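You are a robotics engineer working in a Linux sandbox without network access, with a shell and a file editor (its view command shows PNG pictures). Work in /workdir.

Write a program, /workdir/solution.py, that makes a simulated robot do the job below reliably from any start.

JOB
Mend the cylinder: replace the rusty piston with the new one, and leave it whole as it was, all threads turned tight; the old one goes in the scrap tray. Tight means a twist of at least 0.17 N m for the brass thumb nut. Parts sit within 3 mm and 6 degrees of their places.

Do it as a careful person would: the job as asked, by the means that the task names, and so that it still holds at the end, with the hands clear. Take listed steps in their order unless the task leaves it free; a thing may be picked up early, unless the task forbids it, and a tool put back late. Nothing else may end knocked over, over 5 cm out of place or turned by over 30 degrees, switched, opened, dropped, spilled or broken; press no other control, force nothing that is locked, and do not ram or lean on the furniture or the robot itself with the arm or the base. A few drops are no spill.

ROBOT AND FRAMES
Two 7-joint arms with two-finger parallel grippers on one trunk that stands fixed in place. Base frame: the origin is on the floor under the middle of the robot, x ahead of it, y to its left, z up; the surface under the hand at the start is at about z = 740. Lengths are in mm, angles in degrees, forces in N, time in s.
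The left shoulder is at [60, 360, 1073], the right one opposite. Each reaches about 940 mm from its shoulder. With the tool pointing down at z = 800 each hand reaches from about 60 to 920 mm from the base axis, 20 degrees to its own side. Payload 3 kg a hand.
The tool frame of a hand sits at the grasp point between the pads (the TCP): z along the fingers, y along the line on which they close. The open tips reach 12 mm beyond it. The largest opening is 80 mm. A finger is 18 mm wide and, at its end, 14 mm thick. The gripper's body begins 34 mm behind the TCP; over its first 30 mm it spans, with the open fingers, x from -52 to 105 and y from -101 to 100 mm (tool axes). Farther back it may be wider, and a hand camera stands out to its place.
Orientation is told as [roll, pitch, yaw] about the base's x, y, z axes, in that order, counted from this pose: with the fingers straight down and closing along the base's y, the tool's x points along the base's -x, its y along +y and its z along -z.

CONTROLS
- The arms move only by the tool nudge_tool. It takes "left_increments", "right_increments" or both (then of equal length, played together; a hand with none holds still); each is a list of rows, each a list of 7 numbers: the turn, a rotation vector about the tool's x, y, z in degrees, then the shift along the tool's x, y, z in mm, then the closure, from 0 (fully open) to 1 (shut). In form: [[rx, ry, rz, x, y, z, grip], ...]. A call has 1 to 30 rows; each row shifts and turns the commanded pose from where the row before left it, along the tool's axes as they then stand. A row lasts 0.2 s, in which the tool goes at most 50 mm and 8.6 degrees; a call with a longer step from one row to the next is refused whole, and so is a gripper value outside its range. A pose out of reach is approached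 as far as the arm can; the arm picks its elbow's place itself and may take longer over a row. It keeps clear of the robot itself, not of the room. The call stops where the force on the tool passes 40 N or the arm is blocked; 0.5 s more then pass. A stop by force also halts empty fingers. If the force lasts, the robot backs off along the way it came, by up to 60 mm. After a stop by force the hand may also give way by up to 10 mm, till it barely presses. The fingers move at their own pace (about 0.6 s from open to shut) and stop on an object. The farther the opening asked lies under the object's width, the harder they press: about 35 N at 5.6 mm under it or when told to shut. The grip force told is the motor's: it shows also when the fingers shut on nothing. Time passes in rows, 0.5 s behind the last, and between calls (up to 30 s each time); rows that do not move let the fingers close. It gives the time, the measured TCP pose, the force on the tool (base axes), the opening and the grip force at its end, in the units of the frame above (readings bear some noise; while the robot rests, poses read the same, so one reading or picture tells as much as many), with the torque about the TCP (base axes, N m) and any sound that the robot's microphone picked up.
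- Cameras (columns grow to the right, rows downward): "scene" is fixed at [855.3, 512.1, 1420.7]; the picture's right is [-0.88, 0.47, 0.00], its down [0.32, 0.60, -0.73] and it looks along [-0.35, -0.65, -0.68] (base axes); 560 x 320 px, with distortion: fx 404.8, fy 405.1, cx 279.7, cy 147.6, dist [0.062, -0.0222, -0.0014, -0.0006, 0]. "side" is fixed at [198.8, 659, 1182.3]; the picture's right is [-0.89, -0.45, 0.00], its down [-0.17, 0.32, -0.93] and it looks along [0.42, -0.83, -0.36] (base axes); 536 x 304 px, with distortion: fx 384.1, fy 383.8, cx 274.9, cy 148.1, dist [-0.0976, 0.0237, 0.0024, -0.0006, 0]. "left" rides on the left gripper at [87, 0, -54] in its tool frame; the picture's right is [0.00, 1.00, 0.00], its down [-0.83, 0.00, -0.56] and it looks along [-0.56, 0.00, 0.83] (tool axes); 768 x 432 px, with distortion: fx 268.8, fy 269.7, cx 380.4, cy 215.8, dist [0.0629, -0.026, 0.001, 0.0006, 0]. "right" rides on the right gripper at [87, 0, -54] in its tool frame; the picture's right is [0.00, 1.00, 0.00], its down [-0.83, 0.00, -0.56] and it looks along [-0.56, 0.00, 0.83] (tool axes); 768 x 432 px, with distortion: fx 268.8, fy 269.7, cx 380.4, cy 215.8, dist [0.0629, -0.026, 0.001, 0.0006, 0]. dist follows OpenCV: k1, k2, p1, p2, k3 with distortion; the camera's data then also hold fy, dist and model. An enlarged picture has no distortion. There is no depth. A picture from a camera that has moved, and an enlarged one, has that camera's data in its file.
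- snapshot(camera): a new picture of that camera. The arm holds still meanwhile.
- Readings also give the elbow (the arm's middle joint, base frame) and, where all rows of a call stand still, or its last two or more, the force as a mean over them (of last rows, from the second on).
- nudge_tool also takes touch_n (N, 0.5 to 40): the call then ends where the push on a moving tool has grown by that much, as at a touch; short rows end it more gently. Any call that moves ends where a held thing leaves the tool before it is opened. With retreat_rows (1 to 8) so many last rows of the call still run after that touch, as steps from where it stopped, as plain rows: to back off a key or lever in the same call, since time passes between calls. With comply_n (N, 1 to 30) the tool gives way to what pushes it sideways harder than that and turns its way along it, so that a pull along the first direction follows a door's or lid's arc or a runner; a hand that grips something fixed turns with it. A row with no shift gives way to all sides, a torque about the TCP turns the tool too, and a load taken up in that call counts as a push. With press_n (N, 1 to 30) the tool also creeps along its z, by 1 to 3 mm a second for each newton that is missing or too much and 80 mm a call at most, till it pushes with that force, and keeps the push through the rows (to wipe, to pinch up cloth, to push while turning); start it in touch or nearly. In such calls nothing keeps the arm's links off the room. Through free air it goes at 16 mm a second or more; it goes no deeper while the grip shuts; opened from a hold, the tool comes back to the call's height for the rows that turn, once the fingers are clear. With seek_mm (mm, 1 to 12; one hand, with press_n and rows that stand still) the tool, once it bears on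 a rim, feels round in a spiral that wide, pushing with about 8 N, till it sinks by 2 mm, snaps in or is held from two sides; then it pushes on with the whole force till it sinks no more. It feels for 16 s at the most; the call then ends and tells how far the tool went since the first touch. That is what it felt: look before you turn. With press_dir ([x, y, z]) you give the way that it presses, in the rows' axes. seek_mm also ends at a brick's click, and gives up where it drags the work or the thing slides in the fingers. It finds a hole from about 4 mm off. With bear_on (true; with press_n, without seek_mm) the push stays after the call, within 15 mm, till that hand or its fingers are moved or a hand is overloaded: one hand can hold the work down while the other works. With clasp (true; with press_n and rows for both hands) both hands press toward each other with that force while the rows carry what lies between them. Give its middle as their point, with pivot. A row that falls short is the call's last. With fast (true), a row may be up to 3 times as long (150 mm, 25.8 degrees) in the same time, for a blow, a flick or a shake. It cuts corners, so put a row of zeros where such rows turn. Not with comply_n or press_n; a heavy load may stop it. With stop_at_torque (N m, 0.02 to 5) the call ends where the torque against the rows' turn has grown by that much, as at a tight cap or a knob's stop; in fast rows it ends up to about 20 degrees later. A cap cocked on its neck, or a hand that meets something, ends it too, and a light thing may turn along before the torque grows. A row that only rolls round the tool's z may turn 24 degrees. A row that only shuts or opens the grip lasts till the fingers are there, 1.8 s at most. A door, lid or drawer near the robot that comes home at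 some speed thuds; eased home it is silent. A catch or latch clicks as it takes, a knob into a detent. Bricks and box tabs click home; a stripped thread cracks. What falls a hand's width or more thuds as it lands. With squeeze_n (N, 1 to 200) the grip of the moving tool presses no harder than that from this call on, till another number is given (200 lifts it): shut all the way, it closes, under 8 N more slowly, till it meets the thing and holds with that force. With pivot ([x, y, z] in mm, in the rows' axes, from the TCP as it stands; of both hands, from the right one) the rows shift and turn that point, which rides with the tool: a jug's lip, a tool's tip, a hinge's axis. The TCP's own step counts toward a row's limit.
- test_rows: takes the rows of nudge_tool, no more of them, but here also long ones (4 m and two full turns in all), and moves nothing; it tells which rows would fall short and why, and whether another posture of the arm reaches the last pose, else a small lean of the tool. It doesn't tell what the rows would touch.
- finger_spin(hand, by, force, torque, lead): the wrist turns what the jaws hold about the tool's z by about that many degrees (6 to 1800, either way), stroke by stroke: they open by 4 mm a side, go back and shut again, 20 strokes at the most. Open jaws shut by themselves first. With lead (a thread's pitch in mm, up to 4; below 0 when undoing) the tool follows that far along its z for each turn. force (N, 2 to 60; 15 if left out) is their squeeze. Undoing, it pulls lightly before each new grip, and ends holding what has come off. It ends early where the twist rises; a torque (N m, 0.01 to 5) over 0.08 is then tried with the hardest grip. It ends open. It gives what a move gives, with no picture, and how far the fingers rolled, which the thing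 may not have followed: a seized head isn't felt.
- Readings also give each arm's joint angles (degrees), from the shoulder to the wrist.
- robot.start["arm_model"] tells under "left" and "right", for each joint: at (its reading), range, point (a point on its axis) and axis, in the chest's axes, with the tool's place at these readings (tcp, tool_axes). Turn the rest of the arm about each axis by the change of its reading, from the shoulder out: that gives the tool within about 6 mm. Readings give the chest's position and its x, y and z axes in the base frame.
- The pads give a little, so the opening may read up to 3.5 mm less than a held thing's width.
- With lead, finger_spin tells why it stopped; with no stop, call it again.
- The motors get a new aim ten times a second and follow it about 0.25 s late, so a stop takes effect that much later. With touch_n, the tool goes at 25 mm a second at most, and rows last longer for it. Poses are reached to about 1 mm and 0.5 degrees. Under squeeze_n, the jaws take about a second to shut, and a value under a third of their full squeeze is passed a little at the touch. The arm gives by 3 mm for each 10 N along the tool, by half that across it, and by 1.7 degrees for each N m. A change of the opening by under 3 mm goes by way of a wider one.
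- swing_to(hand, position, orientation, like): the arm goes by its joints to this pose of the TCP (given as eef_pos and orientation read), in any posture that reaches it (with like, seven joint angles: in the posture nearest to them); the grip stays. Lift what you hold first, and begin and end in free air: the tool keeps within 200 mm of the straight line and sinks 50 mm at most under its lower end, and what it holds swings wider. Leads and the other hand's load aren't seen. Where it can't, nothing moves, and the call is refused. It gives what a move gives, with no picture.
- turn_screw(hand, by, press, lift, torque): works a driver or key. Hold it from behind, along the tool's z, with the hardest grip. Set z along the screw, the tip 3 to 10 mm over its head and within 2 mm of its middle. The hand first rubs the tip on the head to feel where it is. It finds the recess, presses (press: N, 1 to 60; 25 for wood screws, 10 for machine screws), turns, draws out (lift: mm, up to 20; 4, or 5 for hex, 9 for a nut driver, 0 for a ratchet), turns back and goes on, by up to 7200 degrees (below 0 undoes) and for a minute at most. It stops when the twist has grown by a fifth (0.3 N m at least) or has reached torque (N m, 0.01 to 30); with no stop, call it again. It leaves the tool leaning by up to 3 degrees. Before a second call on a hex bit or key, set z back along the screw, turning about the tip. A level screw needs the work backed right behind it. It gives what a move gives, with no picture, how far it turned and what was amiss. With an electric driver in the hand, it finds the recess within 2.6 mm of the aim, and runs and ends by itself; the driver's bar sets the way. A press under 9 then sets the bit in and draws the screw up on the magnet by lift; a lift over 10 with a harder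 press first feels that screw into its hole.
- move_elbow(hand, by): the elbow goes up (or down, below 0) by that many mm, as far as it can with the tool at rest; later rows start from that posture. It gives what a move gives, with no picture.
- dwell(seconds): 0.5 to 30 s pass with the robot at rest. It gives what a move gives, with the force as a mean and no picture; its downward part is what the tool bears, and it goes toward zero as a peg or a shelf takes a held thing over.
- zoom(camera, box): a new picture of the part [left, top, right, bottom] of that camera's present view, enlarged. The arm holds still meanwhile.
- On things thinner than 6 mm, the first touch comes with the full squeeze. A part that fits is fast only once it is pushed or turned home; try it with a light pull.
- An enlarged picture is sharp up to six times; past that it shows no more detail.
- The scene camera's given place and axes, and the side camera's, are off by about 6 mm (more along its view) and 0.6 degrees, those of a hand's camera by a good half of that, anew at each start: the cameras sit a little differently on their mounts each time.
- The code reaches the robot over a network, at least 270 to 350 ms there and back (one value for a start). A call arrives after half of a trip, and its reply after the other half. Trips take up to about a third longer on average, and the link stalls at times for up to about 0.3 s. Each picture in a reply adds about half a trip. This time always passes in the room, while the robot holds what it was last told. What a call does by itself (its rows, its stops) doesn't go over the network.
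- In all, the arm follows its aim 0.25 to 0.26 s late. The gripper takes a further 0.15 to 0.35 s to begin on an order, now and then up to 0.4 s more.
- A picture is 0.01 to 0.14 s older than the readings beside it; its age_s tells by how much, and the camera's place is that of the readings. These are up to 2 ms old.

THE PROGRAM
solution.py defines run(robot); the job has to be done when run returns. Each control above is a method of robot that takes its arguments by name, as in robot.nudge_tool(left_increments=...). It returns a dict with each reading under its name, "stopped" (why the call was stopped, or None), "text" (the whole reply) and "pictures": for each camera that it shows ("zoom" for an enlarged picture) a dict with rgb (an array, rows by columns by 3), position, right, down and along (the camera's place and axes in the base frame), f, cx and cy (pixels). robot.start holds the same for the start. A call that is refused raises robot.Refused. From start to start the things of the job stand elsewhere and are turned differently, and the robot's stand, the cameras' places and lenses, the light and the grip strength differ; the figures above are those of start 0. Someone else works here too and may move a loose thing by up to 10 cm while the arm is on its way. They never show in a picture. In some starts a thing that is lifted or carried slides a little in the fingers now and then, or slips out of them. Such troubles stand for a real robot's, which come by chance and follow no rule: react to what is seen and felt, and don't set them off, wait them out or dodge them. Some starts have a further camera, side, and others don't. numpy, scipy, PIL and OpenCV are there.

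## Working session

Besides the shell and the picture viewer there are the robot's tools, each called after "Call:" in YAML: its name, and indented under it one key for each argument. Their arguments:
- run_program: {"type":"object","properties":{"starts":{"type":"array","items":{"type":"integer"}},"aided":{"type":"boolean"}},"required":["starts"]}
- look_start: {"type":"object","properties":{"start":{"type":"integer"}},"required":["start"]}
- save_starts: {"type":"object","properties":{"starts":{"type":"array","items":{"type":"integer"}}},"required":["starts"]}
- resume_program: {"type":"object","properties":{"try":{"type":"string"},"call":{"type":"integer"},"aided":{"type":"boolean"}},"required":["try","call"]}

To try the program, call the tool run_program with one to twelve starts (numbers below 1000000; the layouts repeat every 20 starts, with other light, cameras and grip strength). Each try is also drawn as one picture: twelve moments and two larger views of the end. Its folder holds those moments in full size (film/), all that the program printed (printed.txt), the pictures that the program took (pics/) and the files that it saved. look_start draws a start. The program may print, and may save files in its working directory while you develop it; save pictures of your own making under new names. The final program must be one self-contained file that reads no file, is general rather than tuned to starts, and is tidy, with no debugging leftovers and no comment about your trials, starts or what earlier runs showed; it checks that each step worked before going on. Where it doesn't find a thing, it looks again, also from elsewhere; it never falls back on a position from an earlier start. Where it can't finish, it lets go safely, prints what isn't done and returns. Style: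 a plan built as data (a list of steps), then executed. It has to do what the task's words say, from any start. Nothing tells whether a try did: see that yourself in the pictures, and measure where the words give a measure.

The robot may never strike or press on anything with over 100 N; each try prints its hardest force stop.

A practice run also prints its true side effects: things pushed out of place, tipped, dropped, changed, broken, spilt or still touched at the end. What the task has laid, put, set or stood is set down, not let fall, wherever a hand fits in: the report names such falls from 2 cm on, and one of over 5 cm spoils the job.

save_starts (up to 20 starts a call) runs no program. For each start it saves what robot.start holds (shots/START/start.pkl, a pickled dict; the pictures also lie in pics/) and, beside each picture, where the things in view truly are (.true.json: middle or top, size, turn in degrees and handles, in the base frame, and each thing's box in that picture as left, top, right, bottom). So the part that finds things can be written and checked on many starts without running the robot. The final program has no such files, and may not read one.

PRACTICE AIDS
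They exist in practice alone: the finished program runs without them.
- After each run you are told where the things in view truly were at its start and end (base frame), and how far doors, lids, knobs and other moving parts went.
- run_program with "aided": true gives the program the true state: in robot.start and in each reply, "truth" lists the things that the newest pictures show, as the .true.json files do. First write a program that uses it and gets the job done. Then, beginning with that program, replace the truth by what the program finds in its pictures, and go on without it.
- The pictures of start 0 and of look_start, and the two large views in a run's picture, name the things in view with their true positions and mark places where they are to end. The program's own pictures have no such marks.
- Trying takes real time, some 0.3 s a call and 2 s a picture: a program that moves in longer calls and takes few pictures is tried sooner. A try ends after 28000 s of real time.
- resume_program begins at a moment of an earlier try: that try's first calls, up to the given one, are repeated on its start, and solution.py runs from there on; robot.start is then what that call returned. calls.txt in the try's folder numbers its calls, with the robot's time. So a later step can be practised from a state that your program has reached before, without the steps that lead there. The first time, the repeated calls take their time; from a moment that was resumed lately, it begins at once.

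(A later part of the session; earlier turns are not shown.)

```bash
cd /workdir && diff -r src_027 src
```

```text
diff -r src_027/p3.py src/p3.py
7a8,9
> TOOL_NEAR = 400.0                           # along the table; nearer to its shoulder an upright tool is cramped
> HANDS_APART = 230.0                         # along the table, for a wrist to pass the resting hand
125c127
<         """By how many mm a pose lies beyond comfortable reach."""
---
>         """By how many mm a pose lies beyond comfortable reach, or too near the place where the other hand rests."""
127c129,131
<         return np.hypot(z + WRIST_BEHIND, np.hypot(x, y) - WRIST_ASIDE) - WRIST_REACH
---
>         from_other = np.linalg.norm(withdrawn(tool, WRIST_BEHIND)[..., :2, 3] - self.rest[:2, 3] * (1, -1), axis=-1)
>         return np.maximum(np.hypot(z + WRIST_BEHIND, np.hypot(x, y) - WRIST_ASIDE) - WRIST_REACH,
>                           HANDS_APART - from_other)
diff -r src_027/p4.py src/p4.py
191c191,192
<             pose = upright(pose[:3, 3], heading_of(pose)) @ frame(turn=(180 * (tilt_of(pose) > 90), 0, 0))
---
>             heading = heading_of(self.cylinder if thing.kind.is_round else pose)    # so the jaws can line up with it
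>             pose = upright(pose[:3, 3], heading) @ frame(turn=(180 * (tilt_of(pose) > 90), 0, 0))
230,232c231,233
<     def leeway(self, tools, load):
<         """For each tool pose, the gap between the open hand and the leaflet; 0 where it would meet the table."""
<         corners = np.einsum("tij,bcj->tbci", tools[:, :3, :3], corners_of(hand_boxes(load.hold.opening)))
---
>     def leeway(self, tools, boxes):
>         """For each tool pose, the gap between the hand's boxes and the leaflet; 0 where it would meet the table."""
>         corners = np.einsum("tij,bcj->tbci", tools[:, :3, :3], corners_of(boxes))
243,244c244
<         spots, room = spots[room > radius + 8], room[room > radius + 8]
<         far = np.max([np.linalg.norm((spots - arm.shoulder)[:, :2], axis=1) for arm in arms], axis=0)
---
>         near, far = np.sort([np.linalg.norm((spots - arm.shoulder)[:, :2], axis=1) for arm in arms], axis=0)
249c249,250
<         return [upright(spot) for spot in spots[np.argsort(score)[:40]]]
---
>         usable = (room > radius + 8) & (near > TOOL_NEAR)
>         return [upright(spot) for spot in spots[usable][np.argsort(score[usable])[:40]]]
309a311,317
>     def risk(self, arm, tool, room):
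>         """The cost of a tool pose that leaves this much room round the hand; it grows each time that it is tried."""
>         if room < 1:
>             return np.inf
>         again = sum(apart(tool, pose) < 15 and turned(tool, pose) < 25 for by, pose in self.tried if by is arm)
>         return max(0, 25 - room) / 12 + 1.5 * again
> 
324,327c332
<             if room < 1:
<                 return np.inf, None
<             again = sum(apart(tool, pose) < 15 and turned(tool, pose) < 25 for by, pose in self.tried if by is arm)
<             return max(0, 25 - room) / 12 + 1.5 * again, tool
---
>             return self.risk(arm, tool, room), tool
337c342
<         options = zip(costs[possible], tools[possible], self.bench.leeway(tools[possible], load))
---
>         options = zip(costs[possible], tools[possible], self.bench.leeway(tools[possible], boxes))
398a404,441
>     def ways_out(self, skin):
>         """(cost, shift) pairs for sliding the points of a skin along the mat until they have a finger's more room."""
>         walls = KDTree(self.obstacles[self.obstacles[:, 2] > skin[:, 2].min() + 5, :2])
>         for way in lathe((1.0, 0.0), every=3) @ self.bench.cylinder[:3, :3].T:
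>             shifts = np.arange(0, 150, 5)[:, None] * way
>             places = skin + shifts[:, None]
>             gaps, beyond = walls.query(places[..., :2])[0], self.bench.beyond_mat(places).max(1)
>             contact = np.maximum(0, 1 - gaps / 10).mean(1)
>             free = np.logical_and.accumulate((contact < contact[0] + 0.04) & (beyond <= max(-15, beyond[0])))
>             for shift in shifts[free & (gaps.min(1) > gaps[0].min() + 16)][:1]:
>                 yield np.linalg.norm(shift) / 30, shift
> 
>     def push(self):
>         """The arm and the tool's first and last pose with which shut fingers best push the thing free, or None."""
>         skin, boxes = apply(self.thing.pose, self.thing.kind.skin), hand_boxes(0)
>         solid, corners = columns(skin), corners_of(boxes).reshape(-1, 3)
>         heights = [z for z in (skin[:, 2].min() + 4, MAT_LEVEL + BASE_TOP + 3) if z < skin[:, 2].max() - 4]
>         spot = upright((*skin[:, :2].mean(0), 0), yaw_of(self.bench.cylinder))
>         tools = [withdrawn(spot @ turn @ tool_pose((0, 0, 0), 0, lean), FINGER_LENGTH)
>                  for turn, lean in product(TURNS[::2], range(-40, 41, 10))]
>         tools = np.array([raised(tool, z - apply(tool, corners)[:, 2].min()) for tool, z in product(tools, heights)])
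> 
>         def crowding(option):
>             arm, tool, shift = option
>             while gap_to(boxes, apply(inverse(tool), solid)) < 4:
>                 tool = frame(-3 * unit(shift)) @ tool
>             path = np.array([frame(share * (shift + 6 * unit(shift))) @ tool for share in np.linspace(0, 1, 6)])
>             gaps = [gap_to(boxes, apply(inverse(pose), self.obstacles)) for pose in path]
>             room = min(*gaps, *self.bench.leeway(path, boxes))
>             return self.risk(arm, tool, room) + arm.strain(path).max(), (arm, tool, path[-1])
> 
>         options = []
>         for (cost, shift), aside, arm in product(self.ways_out(skin), (0, 7, -7), self.arms):
>             moved = frame(aside * np.cross(unit(shift), (0, 0, 1))) @ tools
>             costs = cost + abs(aside) / 7 + lean_of(moved) / 25 + (moved[:, 2, 3] - MAT_LEVEL) / 15
>             possible = np.isfinite(arm.strain(moved))
>             options += [(total, (arm, tool, shift)) for total, tool in zip(costs[possible], moved[possible])]
>         return cheapest(options, crowding, 30)[1]
diff -r src_027/p5.py src/p5.py
6c6,7
< SNUG_TWIST, TIGHT_TWIST = 0.15, 0.27
---
> SNUG_TWIST, TIGHT_TWIST = 0.15, 0.25
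> LAST_TURN = 24.0                # more on a tight nut, which takes as much of it as the pads can pass on
257c258
<         """Move the nearest part that stands beside a thing to a roomier place."""
---
>         """Move a part that stands beside a thing to a roomier place; failing that, push one of them free."""
259,261c260,263
<         for other, _ in sorted(bench.others(thing), key=lambda pair: apart(pair[1], pose)):
<             if (other is not bench.tray and bench.stands_on_mat(other) and apart(other.pose, pose) < 110
<                     and self.planner(other).pick("mat", self.arm)):
---
>         beside = [other for other, place in sorted(bench.others(thing), key=lambda pair: apart(pair[1], pose))
>                   if other is not bench.tray and bench.stands_on_mat(other) and apart(place, pose) < 110]
>         for other in beside:
>             if self.planner(other).pick("mat", self.arm):
263a266,281
>         for part in (thing, *beside):
>             if not part.fitted and (push := self.planner(part).push()):
>                 return self.push_free(part, *push)
> 
>     def push_free(self, thing, arm, first, last):
>         """Slide a thing along with the shut fingers; they stop if it catches."""
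>         thing.sure = False
>         self.tried.append((arm, first))
>         self.use(arm)
>         arm.set_jaws(0)
>         self.travel(raised(first, HOVER))
>         arm.approach(first)
>         arm.creep(last, 5.0, 3.0)
>         shift = (arm.pose - first)[:3, 3] * (1, 1, 0)
>         thing.pose = frame(shift) @ thing.pose
>         arm.creep(frame(-6 * unit(shift)) @ arm.pose)
509c527
<         """Turn a nut on in small steps until it bears the full twist."""
---
>         """Turn a nut on in small steps until it bears the twist that makes it tight, and then finger-tight."""
514a533
>         self.turn(nut, LAST_TURN, 1.5, FULL_SQUEEZE)
```

```bash
cd /workdir && cat src/p1.py src/p3.py
```

```text
"""Mend the demonstration cylinder: swap its rusty piston for the new one.

The hand cameras are calibrated on the thumb nuts, every part is looked at
just before it is gripped or fitted, and every step checks its own result.
Lengths are in mm, angles in degrees; a pose is a 4 x 4 matrix in the base frame.
"""
from dataclasses import dataclass, replace
from itertools import permutations, product

import cv2
import numpy as np
from scipy.ndimage import map_coordinates
from scipy.optimize import least_squares
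from scipy.spatial import KDTree
from scipy.spatial.transform import Rotation


class Setback(Exception):
    """A step did not work out and may be tried again."""


# ---------------------------------------------------------------- geometry

def frame(shift=(0, 0, 0), turn=(0, 0, 0)):
    """The pose with this position and this rotation vector."""
    pose = np.eye(4)
    pose[:3, :3] = cv2.Rodrigues(np.radians(np.array(turn, float)))[0]
    pose[:3, 3] = shift
    return pose


def upright(position, yaw=0.0):
    return frame(position, (0, 0, yaw))


def raised(pose, by):
    return frame((0, 0, by)) @ pose


def inverse(pose):
    return np.linalg.inv(pose)


def apply(pose, points):
    return np.asarray(points, float) @ pose[:3, :3].T + pose[:3, 3]


def along_axes(pose, vector):
    """The parts of a vector along the x, y and z of a pose, or of many at once."""
    return np.einsum("...i,...ij->j...", vector, pose[..., :3, :3])


def unit(vectors):
    return vectors / np.linalg.norm(vectors, axis=-1, keepdims=True)


def turn_of(pose):
    return np.degrees(Rotation.from_matrix(pose[:3, :3]).as_rotvec())


def yaw_of(pose):
    return np.degrees(np.arctan2(pose[..., 1, 0] - pose[..., 0, 1], pose[..., 0, 0] + pose[..., 1, 1]))


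def heading_of(pose):
    """The bearing of the x axis; unlike the yaw it also makes sense upside down."""
    return np.degrees(np.arctan2(pose[1, 0], pose[0, 0]))


def tilt_of(pose):
    return np.degrees(np.arccos(np.clip(pose[..., 2, 2], -1, 1)))


def flipped(pose, about):
    """The pose turned over, about a line along its x that lies this far up its z."""
    return pose @ frame((0, 0, 2 * about), (180, 0, 0))


def apart(one, other):
    return np.linalg.norm(one[:3, 3] - other[:3, 3])


def turned(one, other):
    return np.linalg.norm(turn_of(inverse(one) @ other))


def nearest_angle(angle, to, period=360.0):
    return angle + period * np.round((to - angle) / period)


FINGERS_DOWN = np.diag([-1.0, 1.0, -1.0, 1.0])
TURNS = np.array([frame(turn=(0, 0, yaw)) for yaw in range(0, 360, 15)])


def tool_pose(position, yaw, lean=0.0):
    """The tool pointing down; a positive lean swings the fingers away from the camera."""
    return upright(position, yaw) @ frame(turn=(0, -lean, 0)) @ FINGERS_DOWN


def tool_yaw(tool):
    return yaw_of(tool @ FINGERS_DOWN)


def lean_of(tool):
    return 180 - tilt_of(tool)


def withdrawn(tool, by):
    return tool @ frame((0, 0, -by))


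COMPASS = np.array([[np.cos(a), np.sin(a)] for a in np.radians(np.arange(0, 360, 5))])


def lathe(*profile, every=1):
    """Points on a round body with these (radius, height) circles."""
    ring = COMPASS[::every]
    return np.concatenate([np.c_[r * ring, np.full(len(ring), z)] for r, z in profile])


def slab(half_x, half_y, heights, corner=0.0):
    """Points on a box with rounded upright edges."""
    ring = np.sign(COMPASS + 1e-9) * [half_x - corner, half_y - corner] + corner * COMPASS
    return np.concatenate([np.c_[ring, np.full(len(ring), z)] for z in heights])


def lattice(low, high, spacing=9.0):
    """Points all through the box between two corners."""
    return np.array(list(product(*(np.linspace(a, b, int(np.ceil((b - a) / spacing)) + 1) for a, b in zip(low, high)))))


def sheet(half_x, half_y, height):
    return lattice((-half_x, -half_y, height), (half_x, half_y, height))


# ---------------------------------------------------------------- the things of the job

@dataclass(frozen=True)
class Hold:
    """A place on a thing for the pads."""
    centre: tuple
    width: float
    opening: float      # of the jaws on their way to it
    short: float = 0.0  # the TCP stops this far short of the centre
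    roll: float = 0.0   # about the thing's x; at 0 the jaws close along its y
    on_boss: bool = False   # whether only the fingertips have it, by a low round boss

    def grip(self, yaw, lean):
        """The thing's pose in the frame of a tool that holds it here."""
        return inverse(withdrawn(frame(self.centre, (self.roll, 0, 0)) @ tool_pose((0, 0, 0), yaw, lean), self.short))


@dataclass(frozen=True, eq=False)
class Kind:
    """A sort of thing; its origin is the middle of its foot."""
    colour: str
    hull: np.ndarray        # its coloured patch stays inside the outline of these points
    core: np.ndarray        # and covers the outline of these
    skin: np.ndarray        # points all over it, for a hand to miss
    holds: tuple = ()       # the first is the one for fitting it
    leans: tuple = (0,)     # at which it may be gripped for that
    play: float = 8.0       # how far it can slide in the fingers and still be held
    is_round: bool = True

    @property
    def middle(self):
        return (self.hull.min(0) + self.hull.max(0)) / 2


TABLE_LEVEL = 740.0
MAT_LEVEL = TABLE_LEVEL + 12.0
LEAFLET_GAP, LEAFLET_SLOPE, LEAFLET_TOP = 20.0, np.radians(26), 1005.0  # it leans back from behind the mat
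TRAY_HALF, TRAY_FLOOR = np.array([80.0, 60.0]), 4.0
BASE_PLATE = (80.0, 60.0, 14.5)     # half x, half y and height of the edges of the bare metal faces
COVER_PLATE = (58.0, 25.0, 20.0)
BASE_TOP, COVER_UNDERSIDE = 16.0, 4.0
STUD_OFFSET = 44.0                  # from the bore's axis, along the cylinder's x
PISTON_SEAT, COVER_SEAT, NUT_SEAT = 34.0, 76.0, 96.0
BARREL_TOP, STUD_TOP, ROD_TOP = 80.0, 107.0, 128.0
THREAD_LENGTH, THREAD_PITCH = 6.08, 1.0

CYLINDER_SKIN = np.concatenate([sheet(*BASE_PLATE[:2], BASE_TOP), sheet(58, 25, PISTON_SEAT), sheet(8, 45, PISTON_SEAT),
                                lathe((25.0, BARREL_TOP), (12.0, BARREL_TOP), every=4),
                                *(lathe((3.0, STUD_TOP), every=18) + (side * STUD_OFFSET, 0, 0) for side in (-1, 1))])

NUT_RIM = ((11.8, 15.0), (12.4, 14.2))
NUT = Kind("brass", lathe(*NUT_RIM, (12.4, 4.0), (7.5, 0.0)), lathe(*NUT_RIM),
           lathe((7.5, 0.0), (12.4, 3.5), (12.4, 15.0), (4.0, 15.0), every=6),
           (*(Hold((0, 0, z), 24.4, 33.0, short) for z, short in ((9.25, 5.75), (12.0, 7.5), (7.0, 7.5))),
            *(Hold((0, 0, 7.5), 14.6, 26.0, 8.0, roll) for roll in (90, -90)), Hold((0, 0, 6.0), 24.4, 33.0, 10.0),
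            *(Hold((0, 0, 7.5), 14.6, 22.0, 14.0, roll) for roll in (90, -90))))

BUSH_RIM = ((11.0, 26.0), (11.6, 25.2))
COVER = Kind("brass", lathe(*BUSH_RIM, (11.6, 20.0)), lathe(*BUSH_RIM),
             np.r_[sheet(*COVER_PLATE), sheet(*COVER_PLATE[:2], COVER_UNDERSIDE),
                   lathe((19.0, 0.0), (11.6, 26.0), every=6)],
             (*(Hold((x, 0, 13.0), 49.6, 68.0, 8.0) for x in (0, 27, -27)),
              *(Hold((x, 0, 12.0), 15.6, 32.0, 5.0, roll) for x in (34, -34) for roll in (90, -90)),
              Hold((0, 0, 23.0), 23.0, 36.0, 9.7, on_boss=True),
              Hold((0, 0, 2.0), 38.0, 50.0, 10.3, 180, on_boss=True)),
             is_round=False)

PISTON_HEAD = ((18.8, 0.0), (19.5, 0.8), (19.5, 16.2), (18.8, 17.0))
PISTON_ROD = tuple((6.0, z) for z in range(24, 95, 10))
PISTON_BODY = (lathe((19.5, 0.0), (19.5, 17.0), (12.0, 17.0), *PISTON_ROD, every=6),
               (Hold((0, 0, 72.0), 11.4, 34.0), Hold((0, 0, 39.0), 11.4, 30.0, 2.5),
                *(Hold((0, 0, 8.5), 38.6, 58.0, short) for short in (1.0, 6.0)),
                *(Hold((0, 0, 8.5), 16.6, 32.0, 21.0, roll) for roll in (90, -90))),
               (0, 12, 24, -12), 30.0)
NEW_PISTON = Kind("blue", lathe(*PISTON_HEAD), lathe(*PISTON_HEAD), *PISTON_BODY)
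RUSTY_PISTON = Kind("rust", lathe(*PISTON_HEAD, (6.0, 80.0)), lathe(*PISTON_HEAD, (0.0, 79.0)), *PISTON_BODY)

TRAY = Kind("red", np.r_[slab(*TRAY_HALF - 3, (0,), 10), slab(*TRAY_HALF, (30,), 10)], lathe((5.0, 15.0)),
            np.r_[sheet(*TRAY_HALF, TRAY_FLOOR), [p for p in sheet(*TRAY_HALF, 30) if (abs(p[:2]) == TRAY_HALF).any()]],
            is_round=False)


@dataclass(eq=False)
class Thing:
    name: str
    kind: Kind
    seat: np.ndarray = None     # its place in the cylinder's frame
    entry: float = 0.0          # how far over that place it first meets the cylinder
    fitted: bool = False        # whether it is on the cylinder
    proud: float = 0.0          # how far over its place it then sits
    pose: np.ndarray = None     # where it was last seen while loose
    sure: bool = False          # whether that pose was measured from close by


@dataclass(eq=False)
class Load:
    """One way to have a thing in the fingers."""
    thing: Thing
    hold: Hold
    grip: np.ndarray            # the thing's pose in the tool's frame
    exact: bool = False         # whether that is known well enough to fit the thing
    seen: np.ndarray = None     # the same pose as the camera last made it out


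# ---------------------------------------------------------------- an arm

FINGER_LENGTH, BODY_BEHIND = 12.0, 34.0     # from the TCP
HAND_RADIUS = 146.0                         # swept by the gripper's body as it rolls
WRIST_BEHIND, WRIST_ASIDE = 207.0, 88.0     # from the TCP
UPPER_ARM, FOREARM, FOREARM_KINK = 327.0, 393.0, np.radians(12.1)
WRIST_NEAR, WRIST_REACH = 275.0, 700.0      # from the shoulder
TOOL_NEAR = 400.0                           # along the table; nearer to its shoulder an upright tool is cramped
HANDS_APART = 230.0                         # along the table, for a wrist to pass the resting hand
LEAST_BEND = 10.0                           # a straighter wrist flips over
MOST_SWIVEL = 125.0                         # of the first joint, which wanders while the upper arm is upright
ROLL_MIDDLE, ROLL_STROKE = -45.0, 288.0     # of the last joint
OVER_THINGS = 1010.0


def hand_boxes(opening, closing_to=None):
    """Wrist, body, camera and fingers as boxes in the tool's frame, by their lowest and highest corners."""
    inner = (closing_to or opening) / 2
    boxes = [[(-65, -65, -260), (65, 65, -150)], [(-52, -101, -150), (52, 101, -44)],
             [(-33, -94, -44), (33, 94, -BODY_BEHIND)], [(52, -32, -120), (98, 32, -48)]]
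    for half, thick, back, front in ((9.5, 15, -12, FINGER_LENGTH), (14, 32, -BODY_BEHIND, -12)):
        boxes += [[(-half, inner, back), (half, opening / 2 + thick, front)],
                  [(-half, -opening / 2 - thick, back), (half, -inner, front)]]
    return np.array(boxes)


def hand_points(opening, closing_to=None, spacing=9.0):
    return np.concatenate([lattice(*box, spacing) for box in hand_boxes(opening, closing_to)])


def corners_of(boxes):
    return np.array([list(product(*box.T)) for box in boxes])


def gap_to(boxes, points):
    """The smallest gap between boxes and points."""
    middles, halves = boxes.mean(1).T[..., None], np.ptp(boxes, axis=1).T[..., None] / 2
    return (abs(np.ascontiguousarray(points.T)[:, None] - middles) - halves).max(0).min()


class Arm:
    """One arm with its gripper and hand camera."""

    def __init__(self, robot, name):
        self.robot, self.name = robot, name
        self.side = 1 if name == "right" else -1
        start = robot.start
        self.shoulder = np.add(start["chest position"], start["arm_model"][name]["point"][1])
        self.rest = tool_pose((350, -480 * self.side, 1100), 0)
        self.easy_joints = start[f"{name}_joint angles"]
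        self.read(start)
        self.closure = 1 - min(self.opening, 80.0) / 80
        picture = start["pictures"][name]
        self.lens, self.gains = Lens(picture), white_balance(picture, np.ones(3))
        self.mounts = [inverse(self.pose) @ camera_pose(picture)]
        self.correction = np.eye(4)     # of the camera's given pose
        self.load = None
        self.stuck = False              # whether its posture has held up a move

    def read(self, reply):
        def reading(key):
            return reply[f"{self.name}_{key}"]
        self.pose = frame(reading("eef_pos"))
        self.pose[:3, :3] = Rotation.from_euler("xyz", reading("orientation"), degrees=True).as_matrix()
        self.pose = self.pose @ FINGERS_DOWN
        self.force = np.array(reply.get(f"{self.name}_mean force", reading("ft_force")))
        self.twist = -self.pose[:3, 2] @ reading("wrist_torque")    # against a clockwise roll
        self.opening = reading("opening")
        self.swivel, *_, self.roll = reading("joint angles")

    @property
    def mount(self):
        """The camera's given pose in the tool's frame, averaged over all looks."""
        return np.mean(self.mounts, axis=0)

    def look(self, points=None, margin=10.0):
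        """A view through the hand camera, enlarged round these points if any are given."""
        if points is None:
            picture = self.robot.snapshot(camera=self.name)["pictures"][self.name]
            self.gains = white_balance(picture, self.gains)
        else:
            local = apply(inverse(self.pose @ self.mount @ self.correction), points)
            pixels = self.lens.pixels(local)
            border = margin * self.lens.focal[0] / max(local[:, 2].min(), 50.0)
            low = np.clip(pixels.min(0) - border, 0, self.lens.size - 40)
            high = np.clip(pixels.max(0) + border, low + 38, self.lens.size - 1)
            picture = self.robot.zoom(camera=self.name, box=[int(v) for v in (*low, *high)])["pictures"]["zoom"]
        view = View(picture, self.gains, self.correction)
        self.mounts.append(inverse(self.pose) @ view.given)
        self.pose[:3, 3] = apply(view.given, inverse(self.mount)[:3, 3])
        return view

    # ---- reach

    def bearing(self, point):
        offset = point - self.shoulder
        return np.degrees(np.arctan2(offset[..., 1], offset[..., 0]))

    def forearm(self, tool):
        """The forearm's direction with the elbow up, and by how many degrees the wrist or elbow is then cramped."""
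        z = tool[..., :3, 2]
        hub = tool[..., :3, 3] - WRIST_BEHIND * z - self.shoulder
        aside = unit(np.cross(z, np.cross(unit(hub * (1, 1, 0)) - (0, 0, 0.6), z)))
        wrist = hub - WRIST_ASIDE * aside
        span = np.linalg.norm(wrist, axis=-1, keepdims=True)
        fold = np.arccos(np.clip((FOREARM ** 2 + span ** 2 - UPPER_ARM ** 2) / (2 * FOREARM * span), -1, 1))
        pitch = np.arcsin(wrist[..., 2:] / span) - fold - FOREARM_KINK
        forearm = np.cos(pitch) * unit(wrist * (1, 1, 0)) + np.sin(pitch) * (0, 0, 1)
        bend = np.degrees(np.arcsin(np.clip((forearm * aside).sum(-1), -1, 1)))
        return forearm, np.maximum(LEAST_BEND - bend, (WRIST_NEAR - span[..., 0]) / 5)

    def middle_yaw(self, tool):
        """The yaw at which the last joint is in the middle of its range, for a tool at this place and lean."""
        x, y, _ = along_axes(tool, np.cross(self.forearm(tool)[0], tool[..., :3, 2]))
        yaw = tool_yaw(tool) + np.degrees(np.arctan2(x, y))
        return nearest_angle(yaw, self.bearing(tool[..., :3, 3])) - self.side * ROLL_MIDDLE

    def yaw(self):
        """The tool's yaw, counted on through whole turns as the last joint has it."""
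        return nearest_angle(tool_yaw(self.pose), self.middle_yaw(self.pose) - self.side * (self.roll - ROLL_MIDDLE))

    def roll_room(self, way):
        """How far the tool can still roll clockwise (way 1) or the other way (-1)."""
        return ROLL_STROKE / 2 + way * (self.yaw() - self.middle_yaw(self.pose))

    def overreach(self, tool):
        """By how many mm a pose lies beyond comfortable reach, or too near the place where the other hand rests."""
        x, y, z = along_axes(tool, self.shoulder - tool[..., :3, 3])
        from_other = np.linalg.norm(withdrawn(tool, WRIST_BEHIND)[..., :2, 3] - self.rest[:2, 3] * (1, -1), axis=-1)
        return np.maximum(np.hypot(z + WRIST_BEHIND, np.hypot(x, y) - WRIST_ASIDE) - WRIST_REACH,
                          HANDS_APART - from_other)

    def strain(self, tool, wound=0.0):
        """How ill a pose suits the arm, which is best wound this far back from the middle of its clockwise roll."""
        roll = nearest_angle(tool_yaw(tool) - self.middle_yaw(tool), 0)
        overreach, cramp = self.overreach(tool), self.forearm(tool)[1]
        return np.where((overreach > 0) | (cramp > 0) | (abs(roll) > max(130, wound + 6)), np.inf,
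                        abs(roll - wound) / 120 + np.maximum(0, overreach + 50) / 40 + np.maximum(0, cramp + 12) / 8)

    def within_reach(self, tool):
        """A high, upright pose, shifted to or from the shoulder as far as the arm needs."""
        while self.overreach(tool) > 0 or self.forearm(tool)[1] > 0:
            tool = frame(unit((self.shoulder - tool[:3, 3]) * (1, 1, 0)) * 5 * np.sign(self.overreach(tool))) @ tool
        return tool

    # ---- moving

    def row(self, turn=(0, 0, 0), shift=(0, 0, 0)):
        return [*map(float, turn), *map(float, shift), float(self.closure)]

    def jaw_rows(self, opening):
        self.closure = 1 - opening / 80
        return [self.row()]

    def roll_rows(self, angle, step=24.0):
        count = int(np.ceil(abs(angle) / step))
        return [self.row(turn=(0, 0, angle / count)) for _ in range(count)]

    def path(self, targets, step):
        """Poses a row apart on straight moves through the targets; a wide turn goes as the last joint allows."""
        poses, first = [self.pose], self.yaw()
        for target in targets:
            here = poses[-1]
            last = nearest_angle(tool_yaw(target), first)
            if abs(last - first) > 10:
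                last = nearest_angle(last, self.middle_yaw(target))
            lean = frame(turn=(0, 0, -first)) @ here
            change = turn_of(inverse(lean) @ frame(turn=(0, 0, -last)) @ target)
            angle = abs(last - first) + np.linalg.norm(change)
            count = max(1, int(np.ceil(max(apart(here, target) / step, angle / 8))))
            for share in np.arange(1, count + 1) / count:
                pose = frame(turn=(0, 0, first + share * (last - first))) @ lean @ frame(turn=share * change)
                pose[:3, 3] = here[:3, 3] + share * (target[:3, 3] - here[:3, 3])
                poses.append(pose)
            first = last
        return poses

    def rows_through(self, targets, step):
        poses = self.path(targets, step)
        steps = [inverse(a) @ b for a, b in zip(poses, poses[1:])]
        return [self.row(turn_of(s), s[:3, 3]) for s in steps]

    def play(self, rows, **options):
        """Run rows; gives the reason if they were stopped. Notices a lost load."""
        stopped = None
        for first in range(0, len(rows), 30):
            reply = self.robot.nudge_tool(**{f"{self.name}_increments": rows[first:first + 30]}, **options)
            self.read(reply)
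            stopped = reply["stopped"]
            if self.load:
                self.load.thing.pose = self.pose @ self.load.grip
                if self.opening < self.load.hold.width - 4 or "left the tool" in (stopped or ""):
                    self.lose_load()
            if stopped:
                break
        return stopped

    def lose_load(self):
        lost, self.load = self.load.thing, None
        lost.sure = False
        raise Setback(f"the {lost.name} slipped out of the fingers")

    def set_jaws(self, opening, **options):
        self.play(self.jaw_rows(opening), **options)

    def glide(self, targets, step=35.0):
        """Move through free air."""
        stopped = self.play(self.rows_through(targets, step))
        if stopped or apart(self.pose, targets[-1]) > 12 or turned(self.pose, targets[-1]) > 8:
            self.stuck = True
            raise Setback(f"the {self.name} arm did not get where it was going")

    def move(self, *targets, step=35.0):
        """Move through free air, with a pause at each corner so that it is not cut."""
        self.glide(np.repeat(targets, 2, axis=0)[:-1], step)

    def creep(self, target, force=6.0, step=5.0):
        """Move slowly until something is touched; gives whether it was."""
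        return bool(self.play(self.rows_through([target], step), touch_n=force))

    def approach(self, target):
        """Creep to a pose where nothing should be in the way, and take out most of the error that is left."""
        for _ in range(4):
            error = target[:3, 3] - self.pose[:3, 3]
            way = np.linalg.norm(error * (1, 1, 0.6))
            if way < 1.0 and turned(self.pose, target) < 1.0:
                break
            short = 14 * unit(error) if way > 15 else 0.3 * error * (way < 4)
            if self.creep(frame(-short) @ target):
                if apart(self.pose, target) > 3:
                    raise Setback(f"something is in the way of the {self.name} hand")
                break

    def feel_for_hole(self):
        """Press the load down lightly and circle with it until it sinks in."""
        self.play([self.row()] * 3, press_n=8.0, seek_mm=4.0, press_dir=(-self.pose[2, :3]).tolist())

    def rise(self, height):
        if self.pose[2, 3] < height - 3:
            self.move(raised(self.pose, height - self.pose[2, 3]), step=20.0)

    def unknot(self):
        """Leave a bad posture: elbow and hand up, toward the rest pose as far as that goes, then by the joints."""
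        self.stuck = False
        for _ in range(3):
            if self.pose[2, 3] < OVER_THINGS - 15:
                self.read(self.robot.move_elbow(hand=self.name, by=150))
                self.play(self.rows_through([raised(self.pose, OVER_THINGS - self.pose[2, 3])], 20.0))
        self.rise(OVER_THINGS - 15)
        self.play(self.rows_through([self.rest], 35.0))
        self.read(self.robot.swing_to(hand=self.name, position=self.rest[:3, 3].tolist(), orientation=[0, 0, 0],
                                      like=list(self.easy_joints)))

    def go_to_rest(self):
        if apart(self.pose, self.rest) > 20:
            self.move(raised(self.pose, max(0, OVER_THINGS - self.pose[2, 3])), self.rest)
```

```bash
cd /workdir && cat src/p4.py
```

```text
# ---------------------------------------------------------------- the bench

CELL = 4.0
GRID_X, GRID_Y = np.arange(200, 1050, CELL), np.arange(-750, 750, CELL)
GRID = np.stack(np.meshgrid(GRID_X, GRID_Y, [MAT_LEVEL], indexing="ij"), axis=-1)[:, :, 0]


def cells(points):
    """The indices of the grid cells under points."""
    indices = np.round((points[:, :2] - GRID[0, 0, :2]) / CELL).astype(int)
    return tuple(np.clip(indices, 0, np.subtract(GRID.shape[:2], 1)).T)


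def columns(points):
    """Points with more below them, down to the table: what a hand meets on its way down."""
    return np.concatenate([points[points[:, 2] - drop > TABLE_LEVEL] - (0, 0, drop) for drop in range(0, 140, 20)])


class Bench:
    """What is known of the things on the table."""

    def __init__(self):
        self.nuts = [Thing(name, NUT, frame((side * STUD_OFFSET, 0, NUT_SEAT)), STUD_TOP - NUT_SEAT, True)
                     for name, side in (("first nut", -1), ("second nut", 1))]
        self.cover = Thing("cover", COVER, frame((0, 0, COVER_SEAT)), ROD_TOP - COVER_SEAT, True)
        self.tray = Thing("scrap tray", TRAY)
        self.things = {thing.name: thing for thing in (
            *self.nuts, self.cover, self.tray,
            Thing("rusty piston", RUSTY_PISTON, frame((0, 0, PISTON_SEAT)), BARREL_TOP - PISTON_SEAT, True),
            Thing("new piston", NEW_PISTON, frame((0, 0, PISTON_SEAT)), BARREL_TOP - PISTON_SEAT))}
        self.cylinder = None
        self.mat_seen = np.zeros(GRID.shape[:2], np.uint8)
        self.mat, self.mat_half = None, None    # its x points away from the robot
        self.leaflet, self.leaflet_seen = None, 100.0   # its foot runs along y; the best view showed so much of it

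    def pose_of(self, thing):
        return raised(self.cylinder @ thing.seat, thing.proud) if thing.fitted else thing.pose

    def others(self, thing):
        """The other things whose places are known, with their poses."""
        return [(other, self.pose_of(other)) for other in self.things.values()
                if other is not thing and self.pose_of(other) is not None]

    def look_alikes(self, thing):
        """The outlines of the other things of the same colour, a little widened."""
        return [apply(pose, 1.12 * (other.kind.hull - other.kind.middle) + other.kind.middle)
                for other, pose in self.others(thing)
                if other.kind.colour == thing.kind.colour and (other.fitted or other.sure)]

    def patch_of(self, view, thing, pose, within):
        return view.patch_of(thing.kind, pose, within, self.look_alikes(thing))

    def beyond_mat(self, points):
        return (abs(apply(inverse(self.mat), points)[..., :2]) - self.mat_half).max(-1)

    def in_tray(self, point, margin=0.0):
        return bool(np.all(abs(apply(inverse(self.tray.pose), point)[:2]) < TRAY_HALF - margin))

    # ---- taking in views

    def take_in(self, view):
        """Bring everything up to date from a wide view; gives the loose things that it shows."""
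        self.note_mat(view)
        if self.mat is not None and self.cylinder is None:
            self.cylinder = self.under_brass(view)
        if self.cylinder is None:
            return []
        self.note_cylinder(view, 4.0)
        self.note_leaflet(view)
        return [thing for thing in self.things.values() if not thing.fitted and self.note_thing(view, thing)]

    def note_mat(self, view):
        bare = view.sample(view.mask("mat"), GRID, 0.0) > 0.5
        self.mat_seen |= cv2.morphologyEx(bare.astype(np.uint8), cv2.MORPH_OPEN, np.ones((7, 7), np.uint8))
        count, labels, stats, _ = cv2.connectedComponentsWithStats(self.mat_seen)
        pieces = [i for i in range(1, count) if stats[i, cv2.CC_STAT_AREA] * CELL ** 2 > 10000]
        if pieces:
            points = GRID[np.isin(labels, pieces)][:, :2]
            middle, _, angle = cv2.minAreaRect(points.astype(np.float32))
            self.mat = upright((*middle, MAT_LEVEL), nearest_angle(angle, 0, 90))
            self.mat_half = abs((points - middle) @ self.mat[:2, :2]).max(0)

    def note_leaflet(self, view):
        """Look behind the mat for the straight line where bare table gives way to paper."""
        gaps, alongs = np.arange(0, 220, 3.0), np.arange(-400, 400, 8.0)
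        points = np.stack(np.meshgrid(gaps, alongs, [0.0], indexing="ij"), axis=-1)[:, :, 0]
        masks = [view.mask(colour) for colour in ("wood", "metal")]
        for yaw in np.arange(-15, 16, 1.5):
            edge = self.mat @ upright((self.mat_half[0], 0, TABLE_LEVEL - MAT_LEVEL), yaw)
            wood, paper = (view.sample(mask, apply(edge, points), 0.0) for mask in masks)
            lengths = 8.0 * (wood[:-3] * paper[3:]).sum(1)
            if lengths.max() > self.leaflet_seen:
                self.leaflet, self.leaflet_seen = edge @ frame((gaps[lengths.argmax()], 0, 0)), lengths.max()

    def under_brass(self, view):
        """The rough pose of the whole cylinder, by its two nuts with the bush between them, or None."""
        height = MAT_LEVEL + NUT_SEAT + NUT.middle[2]
        patches = view.patches("brass", view.at_height((0, 0), height))
        brass = [view.at_height(patch.middle, height) for patch in patches]
        for one, bush, other in permutations(brass, 3):
            (x, y, _), middle = other - one, (one + other) / 2
            if (abs(np.hypot(x, y) - 2 * STUD_OFFSET) < 9 and np.linalg.norm(bush - middle) < 18
                    and self.beyond_mat(middle) < 0):
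                return upright((*middle[:2], MAT_LEVEL), np.degrees(np.arctan2(y, x)))
        return None

    def cylinder_guesses(self, view):
        yield self.cylinder
        yield self.under_brass(view)
        yield search_plate(view, BASE_PLATE, GRID_X, GRID_Y, yaw_of(self.cylinder) + np.arange(-48, 49, 4))

    def note_cylinder(self, view, tolerance):
        """Check the cylinder's place by its base plate and follow it if it has moved; gives whether it was seen."""
        def fit(guess):
            cover = guess @ self.cover.seat if self.cover.fitted else self.cover.pose
            return fit_plate(view, BASE_PLATE, guess, apply(cover, COVER.skin))

        fits = (fit(guess) for guess in self.cylinder_guesses(view) if guess is not None)
        pose = next((pose for pose in fits if pose is not None), None)
        if pose is None:
            return False
        before = self.cylinder
        yaw = nearest_angle(yaw_of(pose), yaw_of(before), 180)
        moved = max(apart(upright(pose[:3, 3], yaw) @ nut.seat, before @ nut.seat) for nut in self.nuts)
        share = 0.0 if moved < tolerance else 0.5 if moved < 3 else 1.0
        self.cylinder = upright(before[:3, 3] + share * (pose - before)[:3, 3],
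                                yaw_of(before) + share * (yaw - yaw_of(before)))
        return True

    def note_thing(self, view, thing):
        """Follow a loose thing to the nearest patch that could be it; gives whether there is one."""
        kind, before = thing.kind, thing.pose
        if kind is not TRAY and before is not None and self.patch_of(view, thing, before, 8.0):
            return True
        found = [(pose, patch) for pose, patch in view.sightings(kind, self.look_alikes(thing))
                 if self.beyond_mat(pose[:3, 3]) < 70]
        if kind is TRAY:
            poses = [pose for middle, patch in found for guess in (before, *middle @ TURNS[:12:3]) if guess is not None
                     and (pose := enclosing(kind, view, patch, guess)) is not None]
        elif before is None:
            poses = sorted((pose for pose, _ in found), key=lambda pose: self.beyond_mat(pose[:3, 3]))
        else:
            poses = [upright(pose[:3, 3], heading_of(before)) for pose, _ in found if apart(pose, before) < 130]
            poses.sort(key=lambda pose: apart(pose, before))
        if poses:
            thing.pose, thing.sure = poses[0], kind is TRAY
        return bool(poses)

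    def cover_on_its_back(self, view, near, within):
        """The cover's pose near a point, taking it that its bush is hidden underneath; None if no plate shows there."""
        span = np.arange(-within - 70, within + 70, 2.0)
        cylinder = apply(self.cylinder, CYLINDER_SKIN)
        pose = search_plate(view, COVER_PLATE, near[0] + span, near[1] + span, but=[cylinder])
        if pose is not None and np.linalg.norm((pose[:3, 3] - near)[:2]) < within:
            return flipped(pose, COVER.holds[0].centre[2])
        return None

    def candidates(self, thing, views):
        """Points where the last view and an earlier one agree on a patch that could be the thing; likeliest first."""
        kind, points = thing.kind, []
        *earlier, last = [[(view, patch) for patch in view.patches(kind.colour, view.at_height((0, 0), MAT_LEVEL),
                                                                   self.look_alikes(thing))] for view in views]
        for pair in product(sum(earlier, []), last):
            if apart(pair[0][0].pose, pair[1][0].pose) > 50:
                point = crossing(pair)
                matches = [view.match(patch, kind, frame(point - kind.middle)) for view, patch in pair]
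                beyond = self.beyond_mat(point)
                if (all(distance < 3 + kind.middle[2] / 4 and 0.2 < share < 2.5 for distance, share in matches)
                        and beyond < 200 and TABLE_LEVEL - 10 < point[2] < MAT_LEVEL + (170 if beyond < 0 else 45)):
                    points.append(point)
        if thing.pose is None:
            return sorted(points, key=self.beyond_mat)
        plate = self.cover_on_its_back(views[-1], thing.pose[:3, 3], 250.0) if kind is COVER and earlier else None
        return (sorted(points, key=lambda point: np.linalg.norm((point - thing.pose[:3, 3])[:2]))
                + ([] if plate is None else [plate[:3, 3]]))

    def sight_gap(self, thing, point, eye):
        """How narrowly the line of sight to a thing at a point misses the others."""
        offsets = columns(self.obstacles(thing)) - point
        return np.linalg.norm(np.cross(offsets[offsets[:, 2] > 0], unit(eye - point)), axis=1).min(initial=np.inf)

    def settle(self, thing, pose):
        """Record a measured pose, made exact where the thing rests level or sits on the cylinder."""
        if thing.kind is COVER and pose[:3, 0] @ thing.pose[:3, 0] < 0:
            pose = pose @ frame(turn=(0, 0, 180))
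        offset = (inverse(self.cylinder @ thing.seat) @ pose)[:3, 3]
        thing.pose, thing.sure = pose, True
        if tilt_of(pose) < 10 and np.hypot(*offset[:2]) < 4 and offset[2] < thing.entry:
            thing.fitted, thing.proud = True, max(offset[2], 0.0)
        elif not 5 < tilt_of(pose) < 175:
            heading = heading_of(self.cylinder if thing.kind.is_round else pose)    # so the jaws can line up with it
            pose = upright(pose[:3, 3], heading) @ frame(turn=(180 * (tilt_of(pose) > 90), 0, 0))
            foot = apply(pose, thing.kind.skin)[:, 2].min()
            levels = (TABLE_LEVEL, MAT_LEVEL + TRAY_FLOOR * self.in_tray(pose[:3, 3]), MAT_LEVEL + BASE_TOP)
            thing.pose = raised(pose, next((level - foot for level in levels if abs(level + 0.7 - foot) < 2.2), 0.0))

    def stands_on_mat(self, thing):
        return not thing.fitted and thing.sure and tilt_of(thing.pose) < 0.1 and abs(thing.pose[2, 3] - MAT_LEVEL) < 0.1

    # ---- room for the hand

    def before_leaflet(self, points):
        """How far points are, along the table, from where the leaflet may lean."""
        gap = self.mat_half[0] + LEAFLET_GAP - apply(inverse(self.mat), points)[..., 0]
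        if self.leaflet is not None:
            gap = np.maximum(gap, -apply(inverse(self.leaflet), points)[..., 0])
        return gap + (points[..., 2] - TABLE_LEVEL) * np.tan(LEAFLET_SLOPE)

    def free_height(self, pose, depth):
        """The height from which a hand that hangs this deep under its TCP can go and turn anywhere near a place."""
        over_cylinder = MAT_LEVEL + ROD_TOP + 18 + depth
        gap = self.before_leaflet(np.array([*pose[:2, 3], over_cylinder + BODY_BEHIND])) - HAND_RADIUS - 10
        return over_cylinder + np.clip(-gap / np.tan(LEAFLET_SLOPE), 0, max(0, LEAFLET_TOP - over_cylinder - 15))

    def obstacles(self, but):
        """Points on the cylinder and on all things but one."""
        return np.concatenate([apply(self.cylinder, CYLINDER_SKIN),
                               *(apply(pose, other.kind.skin) for other, pose in self.others(but))])

    def clear_heights(self, tools, load):
        """For each tool pose, the lowest height at which hand and load pass over everything, even after a slide."""
        relief = np.clip(MAT_LEVEL - self.before_leaflet(GRID) / np.tan(LEAFLET_SLOPE), MAT_LEVEL + 12, LEAFLET_TOP)
        obstacles = self.obstacles(load.thing)
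        np.maximum.at(relief, cells(obstacles), obstacles[:, 2])
        relief = cv2.dilate(relief, np.ones((7, 7))) + 10
        skin = apply(load.grip, load.thing.kind.skin)
        body = np.r_[hand_points(load.hold.width), skin, skin + (0, 0, load.thing.kind.play)]
        lifts = [(relief[cells(points)] - points[:, 2]).max() for points in (apply(tool, body) for tool in tools)]
        return np.array(tools)[:, 2, 3] + lifts

    def leeway(self, tools, boxes):
        """For each tool pose, the gap between the hand's boxes and the leaflet; 0 where it would meet the table."""
        corners = np.einsum("tij,bcj->tbci", tools[:, :3, :3], corners_of(boxes))
        corners += tools[:, None, None, :3, 3]
        levels = np.where(self.beyond_mat(corners).min(2) < 6, MAT_LEVEL, TABLE_LEVEL)
        return self.before_leaflet(corners).min((1, 2)) * ((corners[..., 2].min(2) - levels).min(1) > 2)

    def parking(self, thing, arms):
        """Poses on bare mat for a thing: roomy, near the cylinder, on its own side of it and in reach of both arms."""
        radius = np.hypot(*thing.kind.skin[:, :2].T).max()
        spots = GRID[::5, ::5].reshape(-1, 3)
        room = np.minimum(CELL * cv2.distanceTransform(self.mat_seen, cv2.DIST_L2, 5)[::5, ::5].ravel(),
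                          KDTree(self.obstacles(thing)[:, :2]).query(spots[:, :2])[0])
        near, far = np.sort([np.linalg.norm((spots - arm.shoulder)[:, :2], axis=1) for arm in arms], axis=0)
        from_bore, from_seat = (np.linalg.norm((spots - pose[:3, 3])[:, :2], axis=1)
                                for pose in (self.cylinder, self.cylinder @ thing.seat))
        score = (abs(from_bore - 180) + 0.8 * (from_seat - from_bore)
                 + 3 * np.maximum(0, radius + 45 - room) + 0.7 * np.maximum(0, far - 740))
        usable = (room > radius + 8) & (near > TOOL_NEAR)
        return [upright(spot) for spot in spots[usable][np.argsort(score[usable])[:40]]]


# ---------------------------------------------------------------- choosing hand, grip and place

HOVER = 55.0        # over a thing, for a last look at it
MOST_LEAN = 58.0
MEETING = (480.0, 0.0, 1050.0)     # the hands meet at this height, over bare mat near this point
STOPS = ("mat", "other hand", "mat, as it lies")   # for a load that cannot go straight to its place; the best first


def cheapest(options, work_out, enough):
    """The best (cost, result) from (cost, option) pairs, where work_out(option) gives a further cost and a result.

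    The search ends once `enough` options have proved possible.
    """
    best = (np.inf, None)
    for cost, option in sorted(options, key=lambda pair: pair[0]):
        if cost >= best[0] or enough == 0:
            break
        more, result = work_out(option)
        enough -= bool(np.isfinite(more))
        if cost + more < best[0]:
            best = (cost + more, result)
    return best


def ways_to_hold(thing, holds, leans, exact=False):
    """(cost, load) pairs, with the earlier holds the cheaper."""
    def attitudes(hold):
        if hold.on_boss:
            return product(range(0, 360, 30), [0])
        return product([0] if thing.kind.is_round else [0, 180], leans)

    return [(0.5 * rank, Load(thing, hold, hold.grip(*attitude), exact))
            for rank, hold in enumerate(holds) for attitude in attitudes(hold)]


class Planner:
    """Works out, for the bench as it is now, how a thing gets to a place."""

    def __init__(self, bench, arms, thing, tried):
        self.bench, self.arms, self.thing = bench, arms, thing
        self.tried = tried      # (arm, tool pose) pairs that did not work out
        self.obstacles = columns(bench.obstacles(thing))
        self.spots = bench.parking(thing, arms)
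        self.takings = {}       # for each arm, the (cost, load) pairs with which it could take the thing over

    def goals(self, place):
        if place == "cylinder":
            return [self.bench.cylinder @ self.thing.seat]
        if place == "tray":
            floor = raised(self.bench.tray.pose, TRAY_FLOOR)
            return [floor] + [floor @ frame((-45 * side, 0, 19.5), (0, 90 * side, 0)) for side in (1, -1)]
        if place == "mat, as it lies":
            pose = frame(turn=turn_of(self.thing.pose))
            skin = apply(pose, self.thing.kind.skin)
            foot = frame((*skin[:, :2].mean(0), skin[:, 2].min()))
            return [spot @ turn @ inverse(foot) @ pose for spot in self.spots[:4] for turn in TURNS[::2]]
        return self.spots

    def risk(self, arm, tool, room):
        """The cost of a tool pose that leaves this much room round the hand; it grows each time that it is tried."""
        if room < 1:
            return np.inf
        again = sum(apart(tool, pose) < 15 and turned(tool, pose) < 25 for by, pose in self.tried if by is arm)
        return max(0, 25 - room) / 12 + 1.5 * again

    def best_tool(self, arm, load, poses, any_turn, tips=(0,), wound=0.0, near=None):
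        """The cost of the best tool pose that has the load at one of these poses, and that tool pose.

        The load may be tipped about its y by any of the angles `tips`. Turning away from the pose `near` costs extra.
        """
        boxes, passes = hand_boxes(load.hold.opening), {}   # whether the hand passes the thing itself, by its slant

        def crowding(option):
            tool, leeway = option
            back, slant = inverse(tool), tuple(tool[2].round(2))
            if slant not in passes:
                skin = columns(apply(tool @ load.grip, self.thing.kind.skin))
                passes[slant] = load.hold.on_boss or gap_to(boxes, apply(back, skin)) > 2
            room = passes[slant] and min(leeway, gap_to(boxes, apply(back, self.obstacles)))
            return self.risk(arm, tool, room), tool

        turns = TURNS if any_turn else TURNS[:1]
        tipped = np.array([frame(turn=(0, tip, 0)) @ inverse(load.grip) for tip in tips])
        tools = np.reshape(poses, (-1, 1, 1, 4, 4)) @ turns[:, None] @ tipped
        ranks = np.arange(len(poses))[:, None, None]
        costs = 0.05 * ranks + np.abs(tips) / 4 + lean_of(tools) / 10 + arm.strain(tools, wound)
        if near is not None:
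            costs += abs(nearest_angle(tool_yaw(tools) - tool_yaw(near), 0)) / 80
        possible = np.isfinite(costs) & (lean_of(tools) < MOST_LEAN) & (arm.overreach(raised(tools, 2 * HOVER)) < 0)
        options = zip(costs[possible], tools[possible], self.bench.leeway(tools[possible], boxes))
        return cheapest([(cost, (tool, leeway)) for cost, tool, leeway in options if leeway > 1], crowding, 30)

    def delivery(self, arm, load, place, near=None):
        """The cost of bringing a load to a place, and the tool's pose there."""
        kind = self.thing.kind
        if place == "other hand":
            return self.meeting(arm, load)
        if place == "cylinder" and not load.exact:
            return np.inf, None
        if place == "cylinder" and kind is NUT:
            return self.best_tool(arm, load, self.goals(place), True, wound=ROLL_STROKE / 2)
        if place == "cylinder":
            return self.best_tool(arm, load, self.goals(place), kind.is_round, near=near)
        tips = (0, -12, 12) if place == "mat" and not load.exact else (0,)
        return self.best_tool(arm, load, self.goals(place), place != "mat, as it lies", tips, near=near)

    def meeting(self, giver, load):
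        """The cost of passing a load on so that it can be stood on the mat; both tool poses and the new load."""
        kind, options = self.thing.kind, []
        taker = next(arm for arm in self.arms if arm is not giver)
        skin = hand_points(load.hold.opening, load.hold.width, 14.0)
        spot = raised(min(self.spots, key=lambda spot: apart(spot, frame(MEETING))), MEETING[2] - MAT_LEVEL)
        if taker not in self.takings:
            self.takings[taker] = [(cost + self.delivery(taker, taken, "mat")[0], taken)
                                   for cost, taken in ways_to_hold(self.thing, kind.holds, kind.leans)]
        for (cost, taken), turn in product(self.takings[taker], TURNS if kind.is_round else TURNS[:1]):
            across = load.grip @ turn @ inverse(taken.grip)     # the taker's tool in the giver's frame
            if cost < np.inf and tilt_of(across) > 60 and not (load.hold.on_boss or taken.hold.on_boss):
                tools = spot @ frame(turn=(giver.side * tilt_of(across) / 2, 0, 0)) @ TURNS @ FINGERS_DOWN
                skews = np.linalg.norm(tools[:, :3, :3] @ across[:3, 2] - tools[:, :3, 2] * (1, -1, 1), axis=1)
                tools, skews = tools[skews < 0.25], skews[skews < 0.25]
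                costs = cost + tilt_of(across) / 30 + 3 * skews + giver.strain(tools) + taker.strain(tools @ across)
                options += [(total, (tool, tool @ across, taken)) for total, tool in zip(costs, tools)]

        def crowding(option):
            tool, other, taken = option
            points = apply(inverse(other) @ tool, skin)
            room = min(gap_to(hand_boxes(taken.hold.opening, taken.hold.width), points + (0, 0, back))
                       for back in (0, 20, 40))
            return max(0, 20 - room) / 6 if room > 2 else np.inf, option
        return cheapest(options, crowding, 30)

    def pick(self, place, at_work):
        """The arm, load and tool pose with which the thing is best started on its way to a place, or None."""
        thing, kind, pose = self.thing, self.thing.kind, self.bench.pose_of(self.thing)
        plain = ways_to_hold(thing, kind.holds[:1], kind.leans, exact=True) if tilt_of(pose) < 0.1 else []
        if thing.fitted and kind is NUT:
            pose = raised(pose, THREAD_LENGTH - thing.proud)
        loose = [] if thing.fitted else ways_to_hold(thing, kind.holds, range(-180, 180, 5))
        wound = 100.0 * (kind is NUT and place == "cylinder")
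        for ways in (plain, loose):
            options = []
            for arm, (cost, load) in product(self.arms, ways):
                taking, tool = self.best_tool(arm, load, [pose], kind.is_round, wound=wound * load.exact)
                options.append((cost + taking + (arm is not at_work), (arm, load, tool)))
            for to in (place, *STOPS) if ways is loose else (place, "mat"):
                _, choice = cheapest(options, lambda option: (self.delivery(*option[:2], to)[0], option), 10)
                if choice:
                    return choice
        return None

    def ways_out(self, skin):
        """(cost, shift) pairs for sliding the points of a skin along the mat until they have a finger's more room."""
        walls = KDTree(self.obstacles[self.obstacles[:, 2] > skin[:, 2].min() + 5, :2])
        for way in lathe((1.0, 0.0), every=3) @ self.bench.cylinder[:3, :3].T:
            shifts = np.arange(0, 150, 5)[:, None] * way
            places = skin + shifts[:, None]
            gaps, beyond = walls.query(places[..., :2])[0], self.bench.beyond_mat(places).max(1)
            contact = np.maximum(0, 1 - gaps / 10).mean(1)
            free = np.logical_and.accumulate((contact < contact[0] + 0.04) & (beyond <= max(-15, beyond[0])))
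            for shift in shifts[free & (gaps.min(1) > gaps[0].min() + 16)][:1]:
                yield np.linalg.norm(shift) / 30, shift

    def push(self):
        """The arm and the tool's first and last pose with which shut fingers best push the thing free, or None."""
        skin, boxes = apply(self.thing.pose, self.thing.kind.skin), hand_boxes(0)
        solid, corners = columns(skin), corners_of(boxes).reshape(-1, 3)
        heights = [z for z in (skin[:, 2].min() + 4, MAT_LEVEL + BASE_TOP + 3) if z < skin[:, 2].max() - 4]
        spot = upright((*skin[:, :2].mean(0), 0), yaw_of(self.bench.cylinder))
        tools = [withdrawn(spot @ turn @ tool_pose((0, 0, 0), 0, lean), FINGER_LENGTH)
                 for turn, lean in product(TURNS[::2], range(-40, 41, 10))]
        tools = np.array([raised(tool, z - apply(tool, corners)[:, 2].min()) for tool, z in product(tools, heights)])

        def crowding(option):
            arm, tool, shift = option
            while gap_to(boxes, apply(inverse(tool), solid)) < 4:
                tool = frame(-3 * unit(shift)) @ tool
            path = np.array([frame(share * (shift + 6 * unit(shift))) @ tool for share in np.linspace(0, 1, 6)])
            gaps = [gap_to(boxes, apply(inverse(pose), self.obstacles)) for pose in path]
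            room = min(*gaps, *self.bench.leeway(path, boxes))
            return self.risk(arm, tool, room) + arm.strain(path).max(), (arm, tool, path[-1])

        options = []
        for (cost, shift), aside, arm in product(self.ways_out(skin), (0, 7, -7), self.arms):
            moved = frame(aside * np.cross(unit(shift), (0, 0, 1))) @ tools
            costs = cost + abs(aside) / 7 + lean_of(moved) / 25 + (moved[:, 2, 3] - MAT_LEVEL) / 15
            possible = np.isfinite(arm.strain(moved))
            options += [(total, (arm, tool, shift)) for total, tool in zip(costs[possible], moved[possible])]
        return cheapest(options, crowding, 30)[1]
```

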